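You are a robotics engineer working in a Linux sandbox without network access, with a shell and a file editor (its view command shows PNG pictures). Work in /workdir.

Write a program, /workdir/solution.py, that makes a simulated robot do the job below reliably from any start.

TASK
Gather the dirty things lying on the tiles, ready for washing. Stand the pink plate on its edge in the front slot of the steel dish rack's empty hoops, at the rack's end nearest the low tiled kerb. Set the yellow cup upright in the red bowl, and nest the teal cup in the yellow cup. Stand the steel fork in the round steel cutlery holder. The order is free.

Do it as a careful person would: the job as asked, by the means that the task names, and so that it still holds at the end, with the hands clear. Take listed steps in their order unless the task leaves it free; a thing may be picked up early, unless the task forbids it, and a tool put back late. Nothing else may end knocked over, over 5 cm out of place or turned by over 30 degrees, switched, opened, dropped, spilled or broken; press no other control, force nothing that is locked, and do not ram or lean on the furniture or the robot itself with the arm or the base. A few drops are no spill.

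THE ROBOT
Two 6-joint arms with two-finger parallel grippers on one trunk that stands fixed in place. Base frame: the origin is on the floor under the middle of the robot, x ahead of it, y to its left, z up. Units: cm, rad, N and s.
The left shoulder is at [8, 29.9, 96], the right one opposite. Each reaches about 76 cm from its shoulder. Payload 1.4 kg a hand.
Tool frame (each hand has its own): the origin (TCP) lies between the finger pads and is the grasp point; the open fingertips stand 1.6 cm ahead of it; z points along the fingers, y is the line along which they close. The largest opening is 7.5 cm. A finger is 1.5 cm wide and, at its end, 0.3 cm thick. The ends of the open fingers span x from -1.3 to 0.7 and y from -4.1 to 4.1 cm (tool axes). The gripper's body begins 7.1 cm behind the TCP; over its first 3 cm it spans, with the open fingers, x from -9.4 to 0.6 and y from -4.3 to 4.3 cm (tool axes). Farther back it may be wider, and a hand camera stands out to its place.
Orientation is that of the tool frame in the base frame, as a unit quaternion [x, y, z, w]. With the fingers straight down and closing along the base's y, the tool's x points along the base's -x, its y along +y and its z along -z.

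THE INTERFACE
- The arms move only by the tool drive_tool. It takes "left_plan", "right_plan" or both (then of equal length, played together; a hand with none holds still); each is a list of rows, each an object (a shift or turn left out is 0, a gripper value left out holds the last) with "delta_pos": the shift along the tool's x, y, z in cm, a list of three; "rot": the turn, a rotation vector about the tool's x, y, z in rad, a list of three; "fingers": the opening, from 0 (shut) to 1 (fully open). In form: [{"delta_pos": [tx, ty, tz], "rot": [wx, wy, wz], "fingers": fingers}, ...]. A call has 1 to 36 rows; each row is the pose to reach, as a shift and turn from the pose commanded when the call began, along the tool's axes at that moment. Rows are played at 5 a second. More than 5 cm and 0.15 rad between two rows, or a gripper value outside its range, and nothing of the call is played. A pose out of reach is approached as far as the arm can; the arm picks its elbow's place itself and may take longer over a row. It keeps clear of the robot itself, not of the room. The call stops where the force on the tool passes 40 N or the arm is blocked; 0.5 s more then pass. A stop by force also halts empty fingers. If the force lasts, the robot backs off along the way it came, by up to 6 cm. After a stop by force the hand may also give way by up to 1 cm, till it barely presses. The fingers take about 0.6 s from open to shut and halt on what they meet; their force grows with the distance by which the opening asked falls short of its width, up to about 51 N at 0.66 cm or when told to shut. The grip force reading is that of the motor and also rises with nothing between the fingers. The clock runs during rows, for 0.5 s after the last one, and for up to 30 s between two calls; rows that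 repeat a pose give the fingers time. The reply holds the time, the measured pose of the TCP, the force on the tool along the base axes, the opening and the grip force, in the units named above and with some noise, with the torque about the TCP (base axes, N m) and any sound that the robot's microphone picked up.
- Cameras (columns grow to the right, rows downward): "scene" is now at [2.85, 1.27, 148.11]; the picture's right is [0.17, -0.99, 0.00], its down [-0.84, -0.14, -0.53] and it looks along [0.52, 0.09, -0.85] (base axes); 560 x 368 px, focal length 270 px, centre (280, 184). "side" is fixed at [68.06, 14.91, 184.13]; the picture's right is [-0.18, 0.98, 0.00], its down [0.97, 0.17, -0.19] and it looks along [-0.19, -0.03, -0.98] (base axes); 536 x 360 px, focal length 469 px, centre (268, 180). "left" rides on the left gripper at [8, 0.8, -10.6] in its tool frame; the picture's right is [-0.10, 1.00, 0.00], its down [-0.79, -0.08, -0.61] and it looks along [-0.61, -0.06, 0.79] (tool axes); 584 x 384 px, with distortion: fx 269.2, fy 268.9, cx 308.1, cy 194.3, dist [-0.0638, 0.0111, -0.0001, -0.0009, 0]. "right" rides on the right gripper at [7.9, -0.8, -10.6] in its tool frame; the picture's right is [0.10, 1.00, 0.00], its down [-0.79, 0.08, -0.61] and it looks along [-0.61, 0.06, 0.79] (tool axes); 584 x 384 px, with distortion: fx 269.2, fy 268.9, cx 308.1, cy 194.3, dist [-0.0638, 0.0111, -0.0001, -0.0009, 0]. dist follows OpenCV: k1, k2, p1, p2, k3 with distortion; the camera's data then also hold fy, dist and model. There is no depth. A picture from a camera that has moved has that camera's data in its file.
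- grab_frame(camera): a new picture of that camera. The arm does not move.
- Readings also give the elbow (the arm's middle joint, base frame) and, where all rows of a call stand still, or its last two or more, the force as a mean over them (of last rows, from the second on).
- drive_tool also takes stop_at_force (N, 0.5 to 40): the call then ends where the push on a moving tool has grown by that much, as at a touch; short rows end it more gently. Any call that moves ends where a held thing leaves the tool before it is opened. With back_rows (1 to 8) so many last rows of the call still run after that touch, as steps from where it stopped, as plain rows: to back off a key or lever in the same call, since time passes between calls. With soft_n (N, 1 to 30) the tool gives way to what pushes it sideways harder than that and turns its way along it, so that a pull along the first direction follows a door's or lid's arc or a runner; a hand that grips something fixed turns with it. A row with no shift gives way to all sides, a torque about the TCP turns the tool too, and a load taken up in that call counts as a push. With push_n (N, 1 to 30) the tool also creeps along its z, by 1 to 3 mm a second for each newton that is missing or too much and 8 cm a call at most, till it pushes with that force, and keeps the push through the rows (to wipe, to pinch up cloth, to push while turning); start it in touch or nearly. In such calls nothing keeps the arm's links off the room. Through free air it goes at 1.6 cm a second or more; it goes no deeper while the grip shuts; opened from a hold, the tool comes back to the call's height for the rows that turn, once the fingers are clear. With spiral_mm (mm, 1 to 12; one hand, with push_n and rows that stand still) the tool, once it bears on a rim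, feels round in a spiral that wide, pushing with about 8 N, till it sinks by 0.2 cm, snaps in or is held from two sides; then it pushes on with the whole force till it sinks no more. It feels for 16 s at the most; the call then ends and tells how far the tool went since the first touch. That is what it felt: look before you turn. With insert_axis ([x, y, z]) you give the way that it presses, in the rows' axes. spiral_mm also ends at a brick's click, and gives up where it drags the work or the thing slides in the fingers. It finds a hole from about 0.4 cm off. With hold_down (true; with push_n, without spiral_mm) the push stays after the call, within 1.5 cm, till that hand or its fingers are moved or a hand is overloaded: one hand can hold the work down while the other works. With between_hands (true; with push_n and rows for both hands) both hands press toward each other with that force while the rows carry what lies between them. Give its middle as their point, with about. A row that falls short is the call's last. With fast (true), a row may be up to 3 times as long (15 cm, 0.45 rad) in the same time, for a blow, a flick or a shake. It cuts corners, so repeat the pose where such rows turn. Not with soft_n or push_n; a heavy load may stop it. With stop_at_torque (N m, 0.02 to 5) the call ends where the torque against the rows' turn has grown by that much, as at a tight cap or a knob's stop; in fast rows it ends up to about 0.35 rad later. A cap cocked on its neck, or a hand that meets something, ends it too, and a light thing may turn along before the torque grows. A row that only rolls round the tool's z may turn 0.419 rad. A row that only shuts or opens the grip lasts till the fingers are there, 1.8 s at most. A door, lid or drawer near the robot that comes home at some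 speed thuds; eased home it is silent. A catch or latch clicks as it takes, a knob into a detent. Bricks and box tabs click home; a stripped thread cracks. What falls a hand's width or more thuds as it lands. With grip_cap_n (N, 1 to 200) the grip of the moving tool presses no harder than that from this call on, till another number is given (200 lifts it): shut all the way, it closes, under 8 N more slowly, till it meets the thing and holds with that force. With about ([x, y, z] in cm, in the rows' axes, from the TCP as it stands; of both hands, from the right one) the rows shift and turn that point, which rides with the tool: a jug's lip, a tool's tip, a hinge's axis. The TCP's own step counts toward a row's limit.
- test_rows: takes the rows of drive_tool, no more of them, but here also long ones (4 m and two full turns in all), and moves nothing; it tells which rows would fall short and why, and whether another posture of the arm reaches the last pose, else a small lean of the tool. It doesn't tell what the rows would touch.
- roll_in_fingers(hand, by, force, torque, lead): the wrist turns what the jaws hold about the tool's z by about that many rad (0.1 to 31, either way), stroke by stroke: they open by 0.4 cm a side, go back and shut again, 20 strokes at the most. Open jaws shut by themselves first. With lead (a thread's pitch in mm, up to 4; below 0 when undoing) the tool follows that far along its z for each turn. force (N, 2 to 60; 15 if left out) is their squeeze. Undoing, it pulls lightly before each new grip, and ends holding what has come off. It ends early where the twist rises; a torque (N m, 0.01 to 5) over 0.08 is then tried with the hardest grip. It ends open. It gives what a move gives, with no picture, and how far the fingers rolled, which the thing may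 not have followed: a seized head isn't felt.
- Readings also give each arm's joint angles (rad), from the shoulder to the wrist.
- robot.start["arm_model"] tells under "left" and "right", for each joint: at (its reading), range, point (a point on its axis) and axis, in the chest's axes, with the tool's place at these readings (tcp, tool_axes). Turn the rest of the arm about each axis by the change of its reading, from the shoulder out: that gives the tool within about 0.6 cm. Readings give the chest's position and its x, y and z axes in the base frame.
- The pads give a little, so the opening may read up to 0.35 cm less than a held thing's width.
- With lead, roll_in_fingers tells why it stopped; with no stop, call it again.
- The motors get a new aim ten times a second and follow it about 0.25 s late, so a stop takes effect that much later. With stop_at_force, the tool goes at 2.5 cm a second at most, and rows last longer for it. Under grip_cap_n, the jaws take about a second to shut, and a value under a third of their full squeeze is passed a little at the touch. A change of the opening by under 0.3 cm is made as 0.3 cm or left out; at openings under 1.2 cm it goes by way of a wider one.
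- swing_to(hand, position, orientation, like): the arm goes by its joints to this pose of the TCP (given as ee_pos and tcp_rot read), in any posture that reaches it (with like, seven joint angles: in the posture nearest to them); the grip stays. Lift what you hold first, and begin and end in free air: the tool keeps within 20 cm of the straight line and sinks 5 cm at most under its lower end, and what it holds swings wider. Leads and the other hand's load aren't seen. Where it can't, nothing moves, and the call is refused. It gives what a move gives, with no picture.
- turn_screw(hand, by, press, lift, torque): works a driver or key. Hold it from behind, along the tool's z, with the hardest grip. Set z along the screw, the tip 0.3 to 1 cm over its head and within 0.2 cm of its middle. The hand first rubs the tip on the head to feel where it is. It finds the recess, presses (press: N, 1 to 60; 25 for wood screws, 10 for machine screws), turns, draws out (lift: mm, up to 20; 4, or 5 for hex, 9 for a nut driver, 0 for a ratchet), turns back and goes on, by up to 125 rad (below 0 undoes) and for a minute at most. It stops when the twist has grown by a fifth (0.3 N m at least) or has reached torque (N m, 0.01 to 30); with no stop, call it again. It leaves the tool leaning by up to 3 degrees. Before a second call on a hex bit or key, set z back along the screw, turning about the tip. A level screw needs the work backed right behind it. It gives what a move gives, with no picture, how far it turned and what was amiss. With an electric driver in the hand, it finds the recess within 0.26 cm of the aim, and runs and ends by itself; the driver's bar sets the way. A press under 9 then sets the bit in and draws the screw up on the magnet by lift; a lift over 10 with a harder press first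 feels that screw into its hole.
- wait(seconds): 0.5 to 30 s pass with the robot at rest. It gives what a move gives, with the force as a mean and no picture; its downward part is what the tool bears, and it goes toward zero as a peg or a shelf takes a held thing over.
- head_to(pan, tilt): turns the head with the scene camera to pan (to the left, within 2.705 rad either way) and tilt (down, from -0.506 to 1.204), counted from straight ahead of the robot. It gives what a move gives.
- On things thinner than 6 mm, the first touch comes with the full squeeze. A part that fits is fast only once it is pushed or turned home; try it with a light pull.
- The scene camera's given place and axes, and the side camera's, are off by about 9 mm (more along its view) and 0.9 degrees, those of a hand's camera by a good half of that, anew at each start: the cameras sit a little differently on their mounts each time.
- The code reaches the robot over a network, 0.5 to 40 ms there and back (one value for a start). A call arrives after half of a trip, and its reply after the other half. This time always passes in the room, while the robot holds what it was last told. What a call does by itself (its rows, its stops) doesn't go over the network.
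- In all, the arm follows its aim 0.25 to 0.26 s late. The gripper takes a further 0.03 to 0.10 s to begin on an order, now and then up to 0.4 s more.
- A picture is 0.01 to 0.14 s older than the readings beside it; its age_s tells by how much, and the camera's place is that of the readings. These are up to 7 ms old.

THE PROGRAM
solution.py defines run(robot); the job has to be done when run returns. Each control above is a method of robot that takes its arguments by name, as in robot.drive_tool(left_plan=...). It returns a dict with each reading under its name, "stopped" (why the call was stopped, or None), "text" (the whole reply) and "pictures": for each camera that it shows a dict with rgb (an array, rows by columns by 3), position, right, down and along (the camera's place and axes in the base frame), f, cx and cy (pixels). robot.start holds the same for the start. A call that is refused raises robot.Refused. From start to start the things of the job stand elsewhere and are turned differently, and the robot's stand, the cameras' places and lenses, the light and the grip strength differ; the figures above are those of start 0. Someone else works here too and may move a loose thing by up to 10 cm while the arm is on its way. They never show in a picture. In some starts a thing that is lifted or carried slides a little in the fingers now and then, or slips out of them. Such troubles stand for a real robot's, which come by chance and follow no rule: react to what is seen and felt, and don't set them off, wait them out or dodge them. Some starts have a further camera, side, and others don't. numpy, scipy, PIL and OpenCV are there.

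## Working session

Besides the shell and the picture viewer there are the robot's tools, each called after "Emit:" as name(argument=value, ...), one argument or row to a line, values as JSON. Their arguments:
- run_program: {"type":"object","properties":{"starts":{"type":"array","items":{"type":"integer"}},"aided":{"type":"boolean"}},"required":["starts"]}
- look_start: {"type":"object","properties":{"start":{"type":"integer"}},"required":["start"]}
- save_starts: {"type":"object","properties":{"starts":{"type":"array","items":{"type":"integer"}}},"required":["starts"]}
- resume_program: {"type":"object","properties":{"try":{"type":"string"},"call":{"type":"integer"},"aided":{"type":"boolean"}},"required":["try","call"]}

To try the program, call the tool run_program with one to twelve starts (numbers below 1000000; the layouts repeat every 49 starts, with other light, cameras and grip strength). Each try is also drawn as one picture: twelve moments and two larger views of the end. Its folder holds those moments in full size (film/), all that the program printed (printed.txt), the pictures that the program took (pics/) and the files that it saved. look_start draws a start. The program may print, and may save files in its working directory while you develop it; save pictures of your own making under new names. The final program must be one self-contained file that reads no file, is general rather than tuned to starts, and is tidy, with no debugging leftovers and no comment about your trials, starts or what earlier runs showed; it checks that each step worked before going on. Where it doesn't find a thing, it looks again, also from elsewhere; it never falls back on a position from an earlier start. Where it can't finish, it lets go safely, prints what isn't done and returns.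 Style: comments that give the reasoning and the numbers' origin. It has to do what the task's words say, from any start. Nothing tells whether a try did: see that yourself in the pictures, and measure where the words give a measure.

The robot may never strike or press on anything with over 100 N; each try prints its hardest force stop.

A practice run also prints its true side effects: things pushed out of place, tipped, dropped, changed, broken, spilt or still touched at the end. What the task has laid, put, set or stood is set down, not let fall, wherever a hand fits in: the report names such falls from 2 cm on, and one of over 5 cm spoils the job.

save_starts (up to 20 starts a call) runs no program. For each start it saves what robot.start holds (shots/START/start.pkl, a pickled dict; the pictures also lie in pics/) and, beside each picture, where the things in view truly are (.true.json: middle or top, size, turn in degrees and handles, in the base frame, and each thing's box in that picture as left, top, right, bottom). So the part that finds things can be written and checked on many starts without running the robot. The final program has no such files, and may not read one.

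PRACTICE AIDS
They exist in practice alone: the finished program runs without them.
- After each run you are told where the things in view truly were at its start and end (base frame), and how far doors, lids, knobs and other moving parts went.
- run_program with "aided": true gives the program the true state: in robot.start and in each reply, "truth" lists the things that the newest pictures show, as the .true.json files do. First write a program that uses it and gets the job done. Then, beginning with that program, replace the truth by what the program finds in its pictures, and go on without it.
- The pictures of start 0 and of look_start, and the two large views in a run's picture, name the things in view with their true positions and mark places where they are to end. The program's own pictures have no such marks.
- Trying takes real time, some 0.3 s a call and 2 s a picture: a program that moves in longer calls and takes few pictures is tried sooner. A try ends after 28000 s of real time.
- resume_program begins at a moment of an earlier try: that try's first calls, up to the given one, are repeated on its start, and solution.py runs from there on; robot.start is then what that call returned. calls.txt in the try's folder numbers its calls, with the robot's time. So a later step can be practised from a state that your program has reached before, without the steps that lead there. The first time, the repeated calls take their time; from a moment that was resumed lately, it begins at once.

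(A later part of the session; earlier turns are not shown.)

```bash
cd /workdir && ls && wc -l src/*.py && cat dev/build.sh && cat src/p1_geometry.py src/p4_space.py
```

```text
a.png
b.png
dev
dump.py
m0.png
m1.png
m2.png
m3.png
pics
runs
shots
solution.py
src
src_v14
src_v17
start0
t.py
t2.py
  203 src/p1_geometry.py
  187 src/p2_room.py
  164 src/p3_things.py
  142 src/p3b_steel.py
   67 src/p4_space.py
  229 src/p5_arm.py
  264 src/p6_job.py
  551 src/p7_steps.py
 1807 total
#!/bin/bash
# usage: build.sh [extra files]
cd /workdir; cat src/p[0-9]*.py "$@" > solution.py; python3 -c "import ast;ast.parse(open('solution.py').read())"; wc -l solution.py
import copy
import itertools
import math

import cv2
import numpy as np
from scipy.ndimage import gaussian_filter1d, map_coordinates
from scipy.optimize import least_squares
from scipy.sparse.csgraph import dijkstra
from scipy.spatial.transform import Rotation


class Trouble(Exception):
    """A step did not work out; the message says what was seen or felt."""


# --------------------------------------------------------------------------------------------
# Geometry. Poses are 4 x 4 matrices, lengths are in cm.
# --------------------------------------------------------------------------------------------
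DEG = math.pi / 180
UP = np.array([0.0, 0.0, 1.0])


def unit(v):
    return np.asarray(v, float) / np.linalg.norm(v)


def shift(x=0.0, y=0.0, z=0.0):
    pose = np.eye(4)
    pose[:3, 3] = x, y, z
    return pose


def turn(axis, angle):
    """Turn about x (0), y (1) or z (2)."""
    pose = np.eye(4)
    a, b = (axis + 1) % 3, (axis + 2) % 3
    pose[a, a] = pose[b, b] = math.cos(angle)
    pose[b, a] = math.sin(angle)
    pose[a, b] = -pose[b, a]
    return pose


def twist(six):
    """The pose made of a shift and a rotation vector."""
    pose = shift(*six[:3])
    pose[:3, :3] = cv2.Rodrigues(np.array(six[3:], float))[0]
    return pose


def untwist(pose):
    return np.r_[pose[:3, 3], Rotation.from_matrix(pose[:3, :3]).as_rotvec()]


def inverse(pose):
    back = np.eye(4)
    back[:3, :3] = pose[:3, :3].T
    back[:3, 3] = -pose[:3, :3].T @ pose[:3, 3]
    return back


def carry(pose, points):
    return np.asarray(points, float) @ pose[:3, :3].T + pose[:3, 3]


def apart(a, b):
    """Distance and angle between two poses."""
    cosine = (np.sum(a[:3, :3] * b[:3, :3]) - 1) / 2
    return np.linalg.norm(a[:3, 3] - b[:3, 3]), math.acos(min(1.0, max(-1.0, cosine)))


def nudge(pose, pivot, six):
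    """A pose shifted and turned along the room's axes, about a point in its own frame."""
    middle = carry(pose, pivot)
    return shift(*middle) @ twist(six) @ shift(*-middle) @ pose


def between(a, b, count):
    """Evenly spaced poses after a, up to b."""
    step = untwist(inverse(a) @ b)
    return [a @ twist(step * (k + 1) / count) for k in range(count)]


def circle(radius, z=0.0, count=48):
    angles = np.arange(count) * 2 * math.pi / count
    return np.column_stack([radius * np.cos(angles), radius * np.sin(angles), np.full(count, z)])


def jacobian(function, x, step=1e-4):
    at_x = function(x)
    return np.column_stack([(function(x + step * e) - at_x) / step for e in np.eye(len(x))])


# --------------------------------------------------------------------------------------------
# Arm kinematics, in closed form from the axes in robot.start["arm_model"]: a turning base,
# three parallel joints, a sideways joint and a roll. The left arm counts three joints the
# other way round.
# --------------------------------------------------------------------------------------------
UPPER_ARM, FOREARM, WRIST_LINK, FOREARM_KINK = 26.4, 25.225, 7.4, 0.2405
WRIST_IN_TOOL = np.array([-4.4, 0.0, -16.63])
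JOINT_LOW = np.array([-2.583, -1.536, 0.035, -1.536, 0.035, -2.059])
JOINT_HIGH = np.array([3.019, 2.059, 3.054, 1.536, 3.107, 2.059])
FINGERS_DOWN = np.diag([-1.0, 1.0, -1.0, 1.0])
FULL_GAP = 7.5


def links(side, q):
    """Poses of upper arm, forearm, wrist link and tool in the base frame; side is 1 for left."""
    upper = shift(6, 30 * side, 96) @ turn(2, -side * q[0]) @ shift(2) @ turn(1, q[1])
    fore = upper @ shift(z=UPPER_ARM) @ turn(1, q[2])
    wrist = (fore @ turn(1, -FOREARM_KINK) @ shift(z=FOREARM)
             @ turn(1, q[3] + FOREARM_KINK - math.pi) @ shift(z=-WRIST_LINK))
    tool = (wrist @ turn(0, side * (q[4] - math.pi / 2)) @ turn(2, side * q[5])
            @ FINGERS_DOWN @ shift(*-WRIST_IN_TOOL))
    return upper, fore, wrist, tool


def forward(side, q):
    return links(side, q)[3]


def backward(side, tool):
    """Joint angles for a tool pose, elbow up, or None if it is too far away."""
    x, y, z = carry(tool, WRIST_IN_TOOL) - (6, 30 * side, 96)
    yaw = math.atan2(y, x)
    local = turn(2, -yaw) @ tool @ FINGERS_DOWN
    pitch = math.atan2(local[0, 2], local[2, 2])
    sideways = math.asin(min(1.0, max(-1.0, -local[1, 2])))
    roll = math.atan2(local[1, 0], local[1, 1])
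    out = math.hypot(x, y) - 2 + WRIST_LINK * math.sin(pitch)
    up = z + WRIST_LINK * math.cos(pitch)
    cosine = (out ** 2 + up ** 2 - UPPER_ARM ** 2 - FOREARM ** 2) / (2 * UPPER_ARM * FOREARM)
    if abs(cosine) > 1:
        return None
    bend = math.acos(cosine)
    lift = math.atan2(out, up) - math.atan2(FOREARM * math.sin(bend), UPPER_ARM + FOREARM * cosine)
    elbow = bend + FOREARM_KINK
    return np.array([-side * yaw, lift, elbow, pitch + math.pi - lift - elbow,
                     math.pi / 2 + side * sideways, side * roll])


def slack(q):
    """How far (rad) a posture stays from the joints' ends and from a fully stretched elbow."""
    if q is None:
        return -1.0
    return min((q - JOINT_LOW).min(), (JOINT_HIGH - q).min(), (q[2] - FOREARM_KINK) / 2)


# --------------------------------------------------------------------------------------------
# Pictures
# --------------------------------------------------------------------------------------------
class View:
    """A picture together with its camera's pose."""

    def __init__(self, picture):
        self.rgb = picture["rgb"]
        u, _, v = np.linalg.svd(np.column_stack([picture[k] for k in ("right", "down", "along")]))
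        self.pose = shift(*picture["position"])
        self.pose[:3, :3] = u @ v
        self.focal = np.array([picture["f"], picture.get("fy", picture["f"])], float)
        self.centre = np.array([picture["cx"], picture["cy"]], float)
        self.distortion = np.array(picture.get("dist", [0] * 5), float)
        # Logarithmic grey makes contrasts the same under any exposure.
        self.grey = np.log(cv2.cvtColor(self.rgb, cv2.COLOR_RGB2GRAY).astype(np.float32) + 12)
        self.hsv = cv2.split(cv2.cvtColor(self.rgb.astype(np.float32), cv2.COLOR_RGB2HSV))

    def at(self, pose):
        other = copy.copy(self)
        other.pose = pose
        return other

    def project(self, points):
        """Pixels of points; those behind or far beside the camera land outside the picture."""
        local = (np.asarray(points, float) - self.pose[:3, 3]) @ self.pose[:3, :3]
        depth = np.maximum(local[..., 2], 1e-3)
        x, y = local[..., 0] / depth, local[..., 1] / depth
        k1, k2, p1, p2, k3 = self.distortion
        r2 = np.minimum(x * x + y * y, 2.5)
        gain = 1 + r2 * (k1 + r2 * (k2 + r2 * k3))
        bent = np.stack([x * gain + 2 * p1 * x * y + p2 * (r2 + 2 * x * x),
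                         y * gain + 2 * p2 * x * y + p1 * (r2 + 2 * y * y)], -1)
        return np.where(local[..., 2:] > 1, bent * self.focal + self.centre, -999.0)

    def rays(self, pixels):
        (fx, fy), (cx, cy) = self.focal, self.centre
        lens = np.array([[fx, 0, cx], [0, fy, cy], [0, 0, 1]])
        flat = cv2.undistortPoints(np.array(pixels, float).reshape(-1, 1, 2), lens, self.distortion)
        return np.column_stack([flat[:, 0], np.ones(len(flat))]) @ self.pose[:3, :3].T

    def on_level(self, pixels, z):
        rays, eye = self.rays(pixels), self.pose[:3, 3]
        return eye + rays * ((z - eye[2]) / rays[:, 2:])

    def sample(self, image, points):
        """Values of a float image where the points appear, NaN outside it."""
        return lookup(image, self.project(points))


def lookup(image, pixels):
    flat = pixels.reshape(-1, 2).astype(np.float32)
    padded = np.resize(flat, (-(-len(flat) // 1024), 1024, 2))   # remap wants a modest 2-D map
    values = cv2.remap(image, padded, None, cv2.INTER_LINEAR, borderValue=(np.nan,) * 4)
    return values.reshape(-1, *image.shape[2:])[:len(flat)].reshape(pixels.shape[:-1] + image.shape[2:])


# --------------------------------------------------------------------------------------------
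# Free space. The robot and its load are clouds of spheres (x, y, z, radius); the room is made
# of boxes and upright cylinders.
# --------------------------------------------------------------------------------------------
FIXED_BOXES = np.array([                       # x from, to; y from, to; z from, to
    (-200, 200, -200, 200, 0, TILES),          # the counter's level
    (37, 200, -200, 200, 0, 250),              # back wall
    (-200, 200, -200, -95, 0, 250),            # side wall
    (-60, 37, -95, -72, 0, 106),               # ledge along it
    (-60, 37, -95, -80, 0, 135),               # what stands on the ledge
    (-50, -39, -90, -64, 108, 123),            # tap with its lever
    (-31, 37, 24, 33, 0, 80),                  # kerb
    (-11.5, 30, -62, 9.5, 0, RAIL_TOP + 0.3),  # rack up to its rails
    (-12, 0, -7, 13, 0, 78),                   # slab under the rack's foot
    (-21, -10, -35, -27, 0, 77.1),             # scouring sponge
    (2.4, 30, -9, 9, 0, 95),                   # hoops behind the slot
    (-3.6, -2.2, -6, 6, 0, 94.8),              # the first hoop, its top
    (-3.6, -2.2, -9, 9, 0, 92.5),              # and its flanks
    (-6, 30, -62, -9.5, 0, 104),               # dishes in the rack
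    (28, 37, -64, 11, 0, 125),                 # the rack's tall back
    (-16, -6, -21, -15, 90, 98),               # a pan's handle sticking out of the rack
    (-30, -12, -64, -55, 0, 98),               # handle of the wok turner
    (-55, -17, -70, -56, 84, 89)], float)      # the pot's handles
FIXED_CYLINDERS = [(-36, -63, 14.8, 88)]       # x, y, radius, top: the wash pot
OWN_BOXES = np.array([(-10, 16, -44, 44, 81.5, 89), (-12, 8, -8, 8, 0, 160)], float)   # shelf and mast

FINGER_SPHERES = np.array([                    # y counted outward from the pad
    (-0.15, 0.15, 1.15, 0.5), (-0.7, 0.3, -0.3, 1.0), (-0.6, 0.7, -2.5, 1.1), (-3.0, 0.3, -2.5, 1.0),
    (-0.8, 1.3, -5.0, 1.5), (-3.5, 0.8, -5.0, 1.5), (-6.0, 0.3, -5.0, 1.0),
    (-1.0, 1.8, -7.5, 1.6), (-4.4, 1.5, -7.5, 1.8), (-7.8, 1.0, -7.5, 1.6)])
HAND_SPHERES = np.array(
    [(x, y, -8.8, 1.9) for x in (-7.7, -4.4, -1.1) for y in (-2.7, 0, 2.7)]        # the jaws' slide
    + [(-4.4, 0, -12.5, 3.6), (-4.4, 0, -16.6, 4.0)]                               # the motors
    + [(2.0, 0, -12.0, 1.8), (5.2, 0, -12.0, 1.8), (8.7, 0, -11.7, 2.8)])          # the camera
LINK_SPHERES = (
    np.array([(0, 0, 11, 4.5), (0, 0, 18, 5.0), (0, 0, 26, 6.5)]),                 # upper arm
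    np.array([(-5, 0, 2, 6.0), (-6, 0, 9, 4.5), (-6, 0, 15, 4.2), (-6, 0, 20, 4.2), (-6, 0, 24.5, 4.5)]),
    np.array([(0, 0, 3.5, 4.0), (6, 0, 0, 4.0), (4.5, 0, 4.5, 3.5)]))              # wrist link


def hand_spheres(gap):
    finger = FINGER_SPHERES + (0, gap / 2, 0, 0)
    return np.vstack([finger, finger * (1, -1, 1, 1), HAND_SPHERES])


def carry_spheres(pose, spheres):
    return np.column_stack([carry(pose, spheres[:, :3]), spheres[:, 3]])


def box_gaps(spheres, boxes):
    beyond = np.maximum(boxes[:, 0::2] - spheres[:, None, :3], spheres[:, None, :3] - boxes[:, 1::2])
    outside = np.linalg.norm(np.maximum(beyond, 0), axis=2) + np.minimum(beyond.max(2), 0)
    return outside - spheres[:, 3:]


def cylinder_gaps(spheres, cylinders):
    cylinders = np.asarray(cylinders, float)
    aside = np.linalg.norm(spheres[:, None, :2] - cylinders[:, :2], axis=2) - cylinders[:, 2]
    above = spheres[:, 2:3] - cylinders[:, 3]
    outside = np.hypot(np.maximum(aside, 0), np.maximum(above, 0))
    return outside + np.minimum(np.maximum(aside, above), 0) - spheres[:, 3:]


def sphere_gaps(spheres, others):
    return np.linalg.norm(spheres[:, None, :3] - others[:, :3], axis=2) - spheres[:, 3:] - others[:, 3]
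```

```bash
cd /workdir && cat src/p5_arm.py src/p6_job.py
```

```text
# --------------------------------------------------------------------------------------------
# An arm: where it truly is, and how it gets elsewhere
# --------------------------------------------------------------------------------------------
# The readings are off by an offset at each joint (most at the wrist), by a shift of the arm's
# foot, by a small turn of the hand camera about the fingertips and by the shoulder's sag under
# the outstretched arm. Their usual sizes, from comparing hand pictures with readings:
ARM_ERRORS = np.r_[np.array([0.9, 0.9, 0.9, 2.7, 2.2, 2.7]) * DEG, 1.2, 1.0, 0.6, [0.3 * DEG] * 3, 0.6 * DEG]
USUAL_SAG = 1.4 * DEG
PICTURE_NOISE = np.diag([0.12] * 3 + [0.3 * DEG] * 3) ** 2     # what those errors leave unexplained
LEAST_SLACK = 0.07                             # the robot itself keeps 0.05 rad off the joints' ends


def true_joints(q, errors):
    outreach = math.sin(q[1]) + 0.6 * math.sin(q[1] + q[2] - FOREARM_KINK) - 0.9   # the shoulder's load
    return q + errors[:6] + (0, (USUAL_SAG + errors[12]) * outreach, 0, 0, 0, 0)


class Arm:
    def __init__(self, place, name):
        self.place, self.name, self.side = place, name, 1 if name == "left" else -1
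        self.errors, self.doubt = np.zeros(len(ARM_ERRORS)), np.diag(ARM_ERRORS ** 2)
        self.thing, self.held = None, None     # what the hand holds, and its pose in the tool frame
        view = View(place.reading["pictures"][name])
        self.stated_eye = inverse(forward(self.side, self.q)) @ view.pose
        self.eye, _ = fit_hand_camera(view.at(self.stated_eye), self.gap)

    @property
    def q(self):
        return np.delete(self.place.reading[self.name + "_joint angles"], 2)   # the third is fixed

    @property
    def gap(self):
        return self.place.reading[self.name + "_finger_gap"]

    @property
    def gripping(self):
        """Empty fingers shut to nothing, and fingers that have come loose press with nothing."""
        return self.gap > 0.15 and self.place.reading[self.name + "_grasp_force"] > 5

    def tool(self, q=None, errors=None):
        """The tool's true pose in the room at the joint readings q."""
        q, errors = self.q if q is None else q, self.errors if errors is None else errors
        return self.place.base @ shift(*errors[6:9]) @ forward(self.side, true_joints(q, errors))

    def posture(self, tool):
        """The joint readings at which the tool truly has this pose; None if out of reach."""
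        q = backward(self.side, inverse(self.place.base @ shift(*self.errors[6:9])) @ tool)
        return None if q is None else 2 * q - true_joints(q, self.errors)

    def camera(self, q):
        """The hand camera's pose, how it changes with the errors, and its covariance."""
        def pose(errors):
            return self.tool(q, errors) @ twist(np.r_[0, 0, 0, errors[9:12]]) @ self.eye

        back = inverse(pose(self.errors))
        slope = jacobian(lambda errors: untwist(back @ pose(errors)), self.errors)
        return inverse(back), slope, slope @ self.doubt @ slope.T + PICTURE_NOISE

    def look(self):
        """Takes a hand picture. Its tile joints place it, and correct the arm's errors as well."""
        view = View(self.place.robot.grab_frame(camera=self.name)["pictures"][self.name])
        q = backward(self.side, view.pose @ inverse(self.stated_eye))
        pose, slope, prior = self.camera(self.q if q is None else q)
        view = view.at(pose)
        # Joints are only found within 3 cm, so try several starts while the wrist is still unsure.
        variances, ways = np.linalg.eigh(prior[3:, 3:])
        spans = [(0, -1.5, 1.5) if variance > DEG ** 2 else (0,) for variance in variances]
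        spread = prior[:, 3:] @ ways / np.sqrt(variances)
        fits = [register(view, prior, spread @ span) for span in itertools.product(*spans)]
        x, posterior, agreeing = max(fits, key=lambda fit: fit[2])
        if agreeing >= 4 and x @ np.linalg.solve(prior, x) < 40:
            gain = self.doubt @ slope.T @ np.linalg.inv(prior)       # a Kalman filter's update
            self.errors = self.errors + gain @ x
            self.doubt = self.doubt - gain @ (prior - posterior) @ gain.T
            view = view.at(view.pose @ twist(x))
        view.grey[hand_mask(view, view.pose @ inverse(self.eye), self.gap)] = np.nan
        return view

    def unsureness(self, q, after=None):
        """Standard deviation (cm) of the fingertips' place at q, now or after a look from a posture."""
        doubt = self.doubt
        if after is not None:
            _, slope, prior = self.camera(after)
            doubt = doubt - doubt @ slope.T @ np.linalg.solve(prior + PICTURE_NOISE, slope @ doubt)
        slope = jacobian(lambda errors: self.tool(q, errors)[:3, 3], self.errors)
        return math.sqrt(np.trace(slope @ doubt @ slope.T))

    # ---- free space ----

    def spheres(self, q=None, gap=None, loaded=True):
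        """The hand's spheres with its load, and the links' spheres, in the room."""
        foot = self.place.base @ shift(*self.errors[6:9])
        *frames, tool = links(self.side, true_joints(self.q if q is None else q, self.errors))
        hand = hand_spheres(self.gap if gap is None else gap)
        if self.thing and loaded:
            hand = np.vstack([hand, carry_spheres(self.held, self.thing.spheres)])
        return (carry_spheres(foot @ tool, hand),
                np.vstack([carry_spheres(foot @ f, s) for f, s in zip(frames, LINK_SPHERES)]))

    def clearance(self, q, obstacles, gap=None, working=False):
        """The least distance to anything. At work the load is left out and the tips may touch the tiles."""
        boxes, cylinders, others = obstacles
        hand, arm = self.spheres(q, gap, loaded=not working)
        both = np.vstack([hand, arm + (0, 0, 0, 0.7)])      # the looks place the hand better than the links
        to_boxes = box_gaps(both, boxes)
        fingers_to_tiles = to_boxes[:2 * len(FINGER_SPHERES), 0]
        fingers_to_tiles[fingers_to_tiles > -0.3] += 3 * working
        return min(to_boxes.min(), cylinder_gaps(both, cylinders).min(), sphere_gaps(both, others).min(),
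                   box_gaps(carry_spheres(inverse(self.place.base), hand), OWN_BOXES).min(),
                   sphere_gaps(hand, arm[:4]).min() + 2)    # the arm's own shape is known better

    def steps(self, start, end, length=3.2):
        """Postures after start up to end, turning all joints evenly; a row allows 5 cm, 0.15 rad."""
        count = 1
        while True:
            path = [start + (end - start) * k / count for k in range(count + 1)]
            poses = [forward(self.side, q) for q in path]
            worst = max(max(d / length, a / (0.035 * length))
                        for d, a in map(apart, poses, poses[1:]))
            if worst <= 1:
                return path[1:]
            count = max(count + 1, math.ceil(count * worst))

    def route(self, start, end, obstacles, gap=None):
        """The shortest free way between two postures on a map of others; None if there is none."""
        tight = [(self.tool(q)[:3, 3], self.clearance(q, obstacles, gap)) for q in (start, end)]

        def free(q):
            # 2.5 cm covers the soft arm's lag; near a tighter start or end, less has to do.
            at = self.tool(q)[:3, 3]
            return self.clearance(q, obstacles, gap) > min(
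                2.5, *(room - 0.2 + 0.15 * np.linalg.norm(at - point) for point, room in tight))

        if all(map(free, self.steps(start, end))):
            return self.steps(start, end)
        line = [start + (end - start) * k for k in (0, 0.25, 0.5, 0.75, 1)]
        stops = [self.posture(shift(z=up) @ self.tool(q)) for q in line for up in (2, 4, 7, 11, 16, 22)]
        stops += [self.posture(self.tool(q) @ shift(z=-back)) for q in (start, end) for back in (3, 7)]
        random = np.random.default_rng(0)
        stops += [q + random.normal(size=6) * width for q in line for width in np.linspace(0.08, 0.7, 90)]
        stops = np.array([start, end] + [q for q in stops if slack(q) > LEAST_SLACK and free(q)])
        places = np.column_stack([[self.tool(q)[:3, 3] for q in stops], 15 * stops])
        lengths = np.linalg.norm(places[:, None] - places, axis=2) + 1
        legs = {}                              # only the legs of a shortest way get checked
        while len(legs) < 1500:
            total, before = dijkstra(lengths, indices=0, return_predecessors=True)
            if total[1] == math.inf:
                break
            path, b = [], 1
            while b:
                a = before[b]
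                if (a, b) not in legs:
                    leg = self.steps(stops[a], stops[b])
                    legs[a, b] = leg if all(map(free, leg[len(leg) // 2:] + leg[:len(leg) // 2])) else None
                if legs[a, b] is None:
                    lengths[a, b] = lengths[b, a] = math.inf
                    break
                path, b = legs[a, b] + path, a
            else:
                return path
        return None

    # ---- moving ----

    def drive(self, rows, **options):
        robot = self.place.robot
        try:
            self.place.reading = robot.drive_tool(**{self.name + "_plan": rows}, **options)
        except robot.Refused as refusal:
            raise Trouble(f"a move of the {self.name} arm was refused: {refusal}") from refusal

    def play(self, path, gap=None, **options):
        """Drives through postures. Rows count from the last command, which is near the reading."""
        while path:
            here = inverse(forward(self.side, self.q))
            rows = []
            for q in path[:36]:
                six = untwist(here @ forward(self.side, q))
                if rows and np.linalg.norm(six[3:]) > 2.8:           # a rotation vector flips at pi
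                    break
                rows.append({"delta_pos": six[:3].tolist(), "rot": six[3:].tolist()})
                if gap is not None:
                    rows[-1]["fingers"] = gap / FULL_GAP
            path = path[len(rows):]
            self.drive(rows, **options)
            if self.place.reading["stopped"]:
                raise Trouble(f"the {self.name} arm was stopped: {self.place.reading['stopped']}")
            if path:
                path = self.steps(self.q, path[0]) + path[1:]

    def fingers(self, gap, **options):
        self.drive([{"fingers": gap / FULL_GAP}] * 2, **options)

    def travel(self, goal, gap=None):
        """Goes through free space to a posture."""
        if goal is None:
            raise Trouble(f"the {self.name} arm cannot reach")
        path = self.route(self.q, goal, self.place.obstacles(self), max(self.gap, gap or 0))
        if path is None:
            raise Trouble(f"the {self.name} arm has no free way")
        self.play(path, gap)

    def glide(self, goal, step=1.2, within=None):
        """Moves the tool straight to a pose.

        With within (cm) it goes on till the joints' friction is made up for, which is for free
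        air only. Without, it is one move, and a touch presses with just 6 N for each cm too far.
        """
        for _ in range(4):
            distance, angle = apart(self.tool(), goal)
            count = max(1, math.ceil(max(distance / step, angle / (0.04 * step))))
            path = [self.posture(pose) for pose in between(self.tool(), goal, count)]
            if any(q is None for q in path):
                raise Trouble(f"the {self.name} arm cannot reach")
            self.play(path)
            distance, angle = apart(self.tool(), goal)
            if within is None or max(distance, 8 * angle) < within:
                return

    def lower(self, goal, press=0.3):
        """Comes down to a pose in which something rests; returns how far above it that ended."""
        for _ in range(2):
            self.glide(shift(z=-press) @ goal, step=0.8)
            above = self.tool()[2, 3] - goal[2, 3]
            if not 0.3 < above < 1.6:          # only this much can be the joints' friction
                break
        return above


# --------------------------------------------------------------------------------------------
# Knowing the place: where the things are, where they belong, and from where to see them
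# --------------------------------------------------------------------------------------------
WORK_MIDDLE = np.array([-35.0, -12.0, TILES])
YELLOW_SEAT, TEAL_SEAT = 76.0, 80.5            # the bowl's floor; the taper stops a cup 4.5 cm higher
UNKNOWN_THINGS = (COUNTER_EDGE, -10, -52, 24, 0, HOLDER_TOP + 0.5)   # all of them fit under this box
LOOKOUTS = [(-48, -22), (-48, 8), (-28, 5), (-30, -30), (-48, -40), (-36, -12)]   # cover the tiles


def pointing(heading, pitch, roll=0.0):
    """A tool orientation: fingers down, raised by pitch toward the heading, then rolled."""
    return turn(2, heading) @ turn(1, -pitch) @ FINGERS_DOWN @ turn(2, roll)


def in_slot(x, lean, up=0.0, spin=0.0):
    """The plate on edge, hollow side to the front and leaning that way; spin turns it in itself.

    Its rim rests at x on the two rails, 7.9 cm to each side and thus 7.2 cm below its middle.
    """
    return (shift(x, -0.3, RAIL_TOP - 0.1 + up) @ turn(1, -lean) @ shift(z=7.2)
            @ turn(1, -math.pi / 2) @ shift(z=-3.3) @ turn(2, spin))


class Workplace:
    def __init__(self, robot):
        self.robot, self.reading = robot, robot.start
        self.base = None                       # the robot's base in the room frame
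        self.plate = Round("pink plate", PLATE_RINGS, (-55, -10), 0.24, PLATE_SPHERES)
        self.bowl = Round("red bowl", BOWL_RINGS, (-10, 22), 0.45)
        self.yellow = Round("yellow cup", CUP_RINGS, (26, 65), 0.42, CUP_SPHERES)
        self.teal = Round("teal cup", CUP_RINGS, (160, 205), 0.28, CUP_SPHERES)
        self.holder = Round("cutlery holder", HOLDER_RINGS)
        self.fork = Thing("fork", FORK_POINTS, FORK_SPHERES)
        self.dishes = [self.bowl, self.teal, self.yellow, self.plate]
        self.things = [*self.dishes, self.holder, self.fork]
        self.placed = set()                    # the things last seen where they belong
        self.doubtful = set()                  # those that may have fallen over
        self.dropped = set()                   # those that slipped and have not been taken up since
        self.fork_may_stand = False            # from when it is let go until it is seen on the tiles
        self.searching = True                  # while so, something unseen may be anywhere
        self.arms = [Arm(self, "left"), Arm(self, "right")]

    def other(self, arm):
        return self.arms[arm is self.arms[0]]

    def obstacles(self, arm, ignore=(), hollow=()):
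        """Boxes, cylinders and spheres to keep clear of; the hand may reach into hollow things."""
        boxes = np.vstack([FIXED_BOXES, UNKNOWN_THINGS]) if self.searching else FIXED_BOXES
        cylinders, spheres = list(FIXED_CYLINDERS), list(self.other(arm).spheres())
        for thing in self.things:
            if thing.pose is None or thing in ignore or thing is arm.thing:
                continue
            points = carry(thing.pose, thing.points)
            if thing is self.holder and self.fork_may_stand:
                cylinders.append((*thing.pose[:2, 3], 9, 94))        # the handle may lean any way
            elif thing is self.fork:
                spheres.append(carry_spheres(thing.pose, thing.spheres))
            elif thing in hollow:
                spheres.append(np.column_stack([points, np.full(len(points), 0.2)]))
            else:
                middle = (points.min(0) + points.max(0))[:2] / 2
                cylinders.append((*middle, np.linalg.norm(points[:, :2] - middle, axis=1).max(),
                                  points[:, 2].max()))
        return boxes, np.array(cylinders), np.vstack(spheres)

    # ---- the head camera ----

    def set_base(self, view, camera):
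        """Takes the stand from a head picture; the counter is level, so only its turn counts."""
        stand = camera @ inverse(view.pose)
        x, y, _ = carry(inverse(stand), WORK_MIDDLE)
        self.base = shift(*WORK_MIDDLE[:2]) @ turn(2, math.atan2(stand[1, 0], stand[0, 0])) @ shift(-x, -y)
        self.scene_correction = inverse(self.base @ view.pose) @ camera

    def find_room(self):
        view = View(self.reading["pictures"]["scene"])
        pan = self.reading["head pan, tilt"][0]
        for aside in (0, 0.5, -0.5, None):
            camera, match = locate_room(view)
            if match > 0.12:                   # 0.15 with half of the hoops hidden, 0.3 with all
                self.set_base(view, camera)
                x, y, z = carry(inverse(self.base), WORK_MIDDLE + (8, 0, 0)) - (0, 0, 148)
                self.robot.head_to(pan=math.atan2(y, x), tilt=min(1.2, math.atan2(-z, math.hypot(x, y))))
                return
            if aside is not None:
                self.robot.head_to(pan=pan + aside, tilt=0.8)
                view = View(self.robot.grab_frame(camera="scene")["pictures"]["scene"])
        raise Trouble("the dish rack is not in sight")

    def overview(self):
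        view = View(self.robot.grab_frame(camera="scene")["pictures"]["scene"])
        view = view.at(self.base @ view.pose @ self.scene_correction)
        x, _, agreeing = register(view, np.diag([0.4] * 3 + [0.4 * DEG] * 3) ** 2)
        return view.at(view.pose @ twist(x)) if agreeing >= 8 else view

    # ---- the hand cameras ----

    def park(self, arm):
        """Folds an arm that is over the tiles out to its own side, as far as the room allows."""
        hand, _ = arm.spheres()
        if hand[:, 1].max() < -44 or hand[:, 1].min() > 40:
            return
        obstacles = self.obstacles(arm)
        postures = [np.array([-yaw * DEG, lean, 1.65 - lean, 1.45, math.pi / 2, 0])
                    for yaw in range(70, -21, -10) for lean in (-0.1, -0.3)]
        for goal in sorted(postures, key=lambda q: -min(arm.clearance(q, obstacles), 5))[:3]:
            try:
                if np.abs(arm.q - goal).max() > 0.1:
                    arm.travel(goal)
                return
            except Trouble as trouble:
                print(f"parking: {trouble}")

    def viewpoints(self, arm, target):
        """Free postures from which the hand camera sees the target past the fingers, with costs."""
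        obstacles, found = self.obstacles(arm), []
        x, y, _ = target - carry(self.base, (6, 30 * arm.side, 0))
        sight = arm.eye[:3, :3] @ unit((0, -0.3, 1))         # the picture's free upper half
        for distance, pitch, swing, roll in itertools.product(
                (28, 34, 42), (-15, 0, 15, 30, 45), (0, -35, 35), (0, -70, 70)):
            pose = (shift(*target) @ pointing(math.atan2(y, x) + swing * DEG, pitch * DEG, roll * DEG)
                    @ shift(*-(arm.eye[:3, 3] + distance * sight)))
            q = arm.posture(pose)
            if slack(q) > 0.15 and arm.clearance(q, obstacles) > 4.5:
                slant = math.acos(-(pose[:3, :3] @ sight)[2])
                found.append((distance / 10 + 3 * slant + abs(swing) / 50 + abs(roll) / 80, q))
        return sorted(found, key=lambda f: f[0])

    def calibrate(self, arm, poses):
        """Shows the tile joints to the hand camera until the fingertips' place in these poses is known."""
        postures = [arm.posture(pose) for pose in poses]
        for target in ((-36, -12), (-32, -6), (-40, -22), (-36, -12), (-42, -6)):
            worst = max(postures, key=arm.unsureness)
            if arm.unsureness(worst) < 0.28:
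                return
            choices = self.viewpoints(arm, np.array([*target, TILES]))[:40]
            if choices:
                arm.travel(min(choices, key=lambda c: arm.unsureness(worst, after=c[1]) + c[0] / 60)[1])
                arm.look()
        if max(map(arm.unsureness, postures)) > 0.7:
            raise Trouble(f"the {arm.name} hand camera finds no tile joints")

    def look_at(self, spot, earlier=()):
        """A picture of a spot by an empty hand, 30 degrees off the earlier ones; None if none gets there."""
        target = np.array([*spot, TILES + 3])

        def cost(choice):
            cost, arm, q = choice
            sight = unit((arm.tool(q) @ arm.eye)[:3, 3] - target)
            return cost + sum(12 * max(0, sight @ unit(view.pose[:3, 3] - target) - 0.85) for view in earlier)

        choices = [(cost, arm, q) for arm in self.arms if arm.thing is None
                   for cost, q in self.viewpoints(arm, target)]
        for _, arm, q in sorted(choices, key=cost)[:3]:
            try:
                if self.other(arm).thing is None:
                    self.park(self.other(arm))
                self.calibrate(arm, [arm.tool(q)])
                arm.travel(q)
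                return arm.look()
            except Trouble as trouble:
                print(f"looking: {trouble}")
        return None

    # ---- finding the things ----

    def goal(self, thing):
        """Where a round thing belongs, if it has such a place."""
        if thing is self.plate:
            return in_slot(-0.5, 0)
        if thing is not self.bowl and self.bowl.pose is not None:
            return shift(*self.bowl.pose[:2, 3], YELLOW_SEAT if thing is self.yellow else TEAL_SEAT)
        return None

    def in_place(self, thing, pose):
        """Whether this pose is the thing's goal. The plate may lean by 20 degrees on a hoop."""
        goal = self.goal(thing)
        if goal is None or pose is None:
            return False
        off = np.abs(carry(pose, thing.middle) - carry(goal, thing.middle))
        tilt = math.acos(min(1, pose[:3, 2] @ goal[:3, 2]))
        return np.all(off < (2.8, 2.8, 2.2)) and tilt < (32 if thing is self.plate else 14) * DEG

    def see_fork(self, views):
        """Views that agree add up. The head camera alone cannot tell which way up the fork lies."""
        rests = FORK_RESTS if len(views) > 1 else [] if self.fork in self.doubtful else FORK_RESTS[:1]
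        best = (None, 0.25)                    # tines alone, or other stains, score up to 0.22
        for rest, likelihood in zip(rests, (1, 0.85, 0.88, 0.88)):
            fits = [fit for fit in (search_fork(view, self.things[:-1], rest) for view in views) if fit[1] > 0]
            for pose, _ in sorted(fits, key=lambda fit: -fit[1]):
                support = sum(score for other, score in fits if np.all(np.less(apart(pose, other), (2, 0.15))))
                if likelihood * support > best[1]:
                    best = (pose, likelihood * support)
        return best[0]

    def see(self, views, thing):
        """The thing's pose if the views show it clearly enough, else None."""
        if thing is self.holder:
            pose, score = max(map(search_holder, views), key=lambda fit: fit[1])
            return pose if score > 0.33 else None                    # it scores 0.4 or more, others 0.28
        if thing is self.fork:
            return self.see_fork(views)
        goal = self.goal(thing)
        if thing is self.yellow and self.teal in self.placed:
            return goal                        # mostly hidden, but nothing else holds the teal cup there
        # One outline fits a standing thing as well as a lying or a raised one, so one view will
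        # only do for a thing that is untouched or still where it was.
        at_goal, was_there = LOOSE if thing is self.plate else SLIDING / 2, self.in_place(thing, thing.pose)
        if thing.pose is not None and thing not in self.doubtful:
            start, spread = (goal, at_goal) if was_there else (thing.pose, SLIDING / 2)
            for view in views:
                pose, share = fit_outline([view], thing, start, spread)
                if share > 0.5 and self.in_place(thing, pose) == was_there:
                    return pose
        spots = colour_spots(views, thing)
        fits = [best_fit(views, thing, [shift(*spot, TILES) for spot in spots], SLIDING)]
        if len(views) == 1:
            return fits[0][0] if thing.pose is None and thing not in self.doubtful and fits[0][1] > 0.45 else None
        if goal is not None:
            fits.append(fit_outline(views, thing, goal, at_goal))
        if thing.pose is not None or thing in self.doubtful:
            pose, share = best_fit(views, thing, tumbled(views, thing), LOOSE)
            if pose is not None:               # with more freedom it always fits a little better
                fits += [(pose, share / 1.15), fit_outline(views, thing, settled(thing, pose), SLIDING)]
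        pose, share = max(fits, key=lambda fit: fit[1])
        return pose if share > (1.05 if thing in self.doubtful else 0.6) else None

    def search(self, views, thing):
        """Adds hand pictures until a thing is seen: where its colour shows, where it was, all over."""
        spots = ([] if thing.pose is None else [thing.pose[:2, 3]]) + LOOKOUTS
        for count in itertools.count():
            pose = self.see(views[:1] if count == 0 else views, thing)
            if pose is None and count == 0 and len(views) > 1:
                pose = self.see(views, thing)
            if pose is not None or not spots:
                return pose
            hints = colour_spots(views, thing) if count < 3 and thing in self.dishes else []
            view = self.look_at(hints[0] if hints else spots.pop(0), views)
            if view is not None:
                views.append(view)

    def survey(self):
        """Finds all things anew: with the head, and what that leaves open with the hands."""
        self.searching = True
        for arm in self.arms:
            self.park(arm)
        views = [self.overview()]
        for thing in self.things:
            if thing is self.fork and thing in self.placed:
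                continue
            thing.pose = self.search(views, thing)
            if thing.pose is None:
                self.doubtful.add(thing)
            else:
                self.doubtful.discard(thing)
            self.placed.discard(thing)
            if thing in self.dishes and self.in_place(thing, thing.pose):
                self.placed.add(thing)
        self.fork_may_stand &= self.fork.pose is None or self.fork in self.placed
        for arm in self.arms:
            self.park(arm)
        self.searching = False
```

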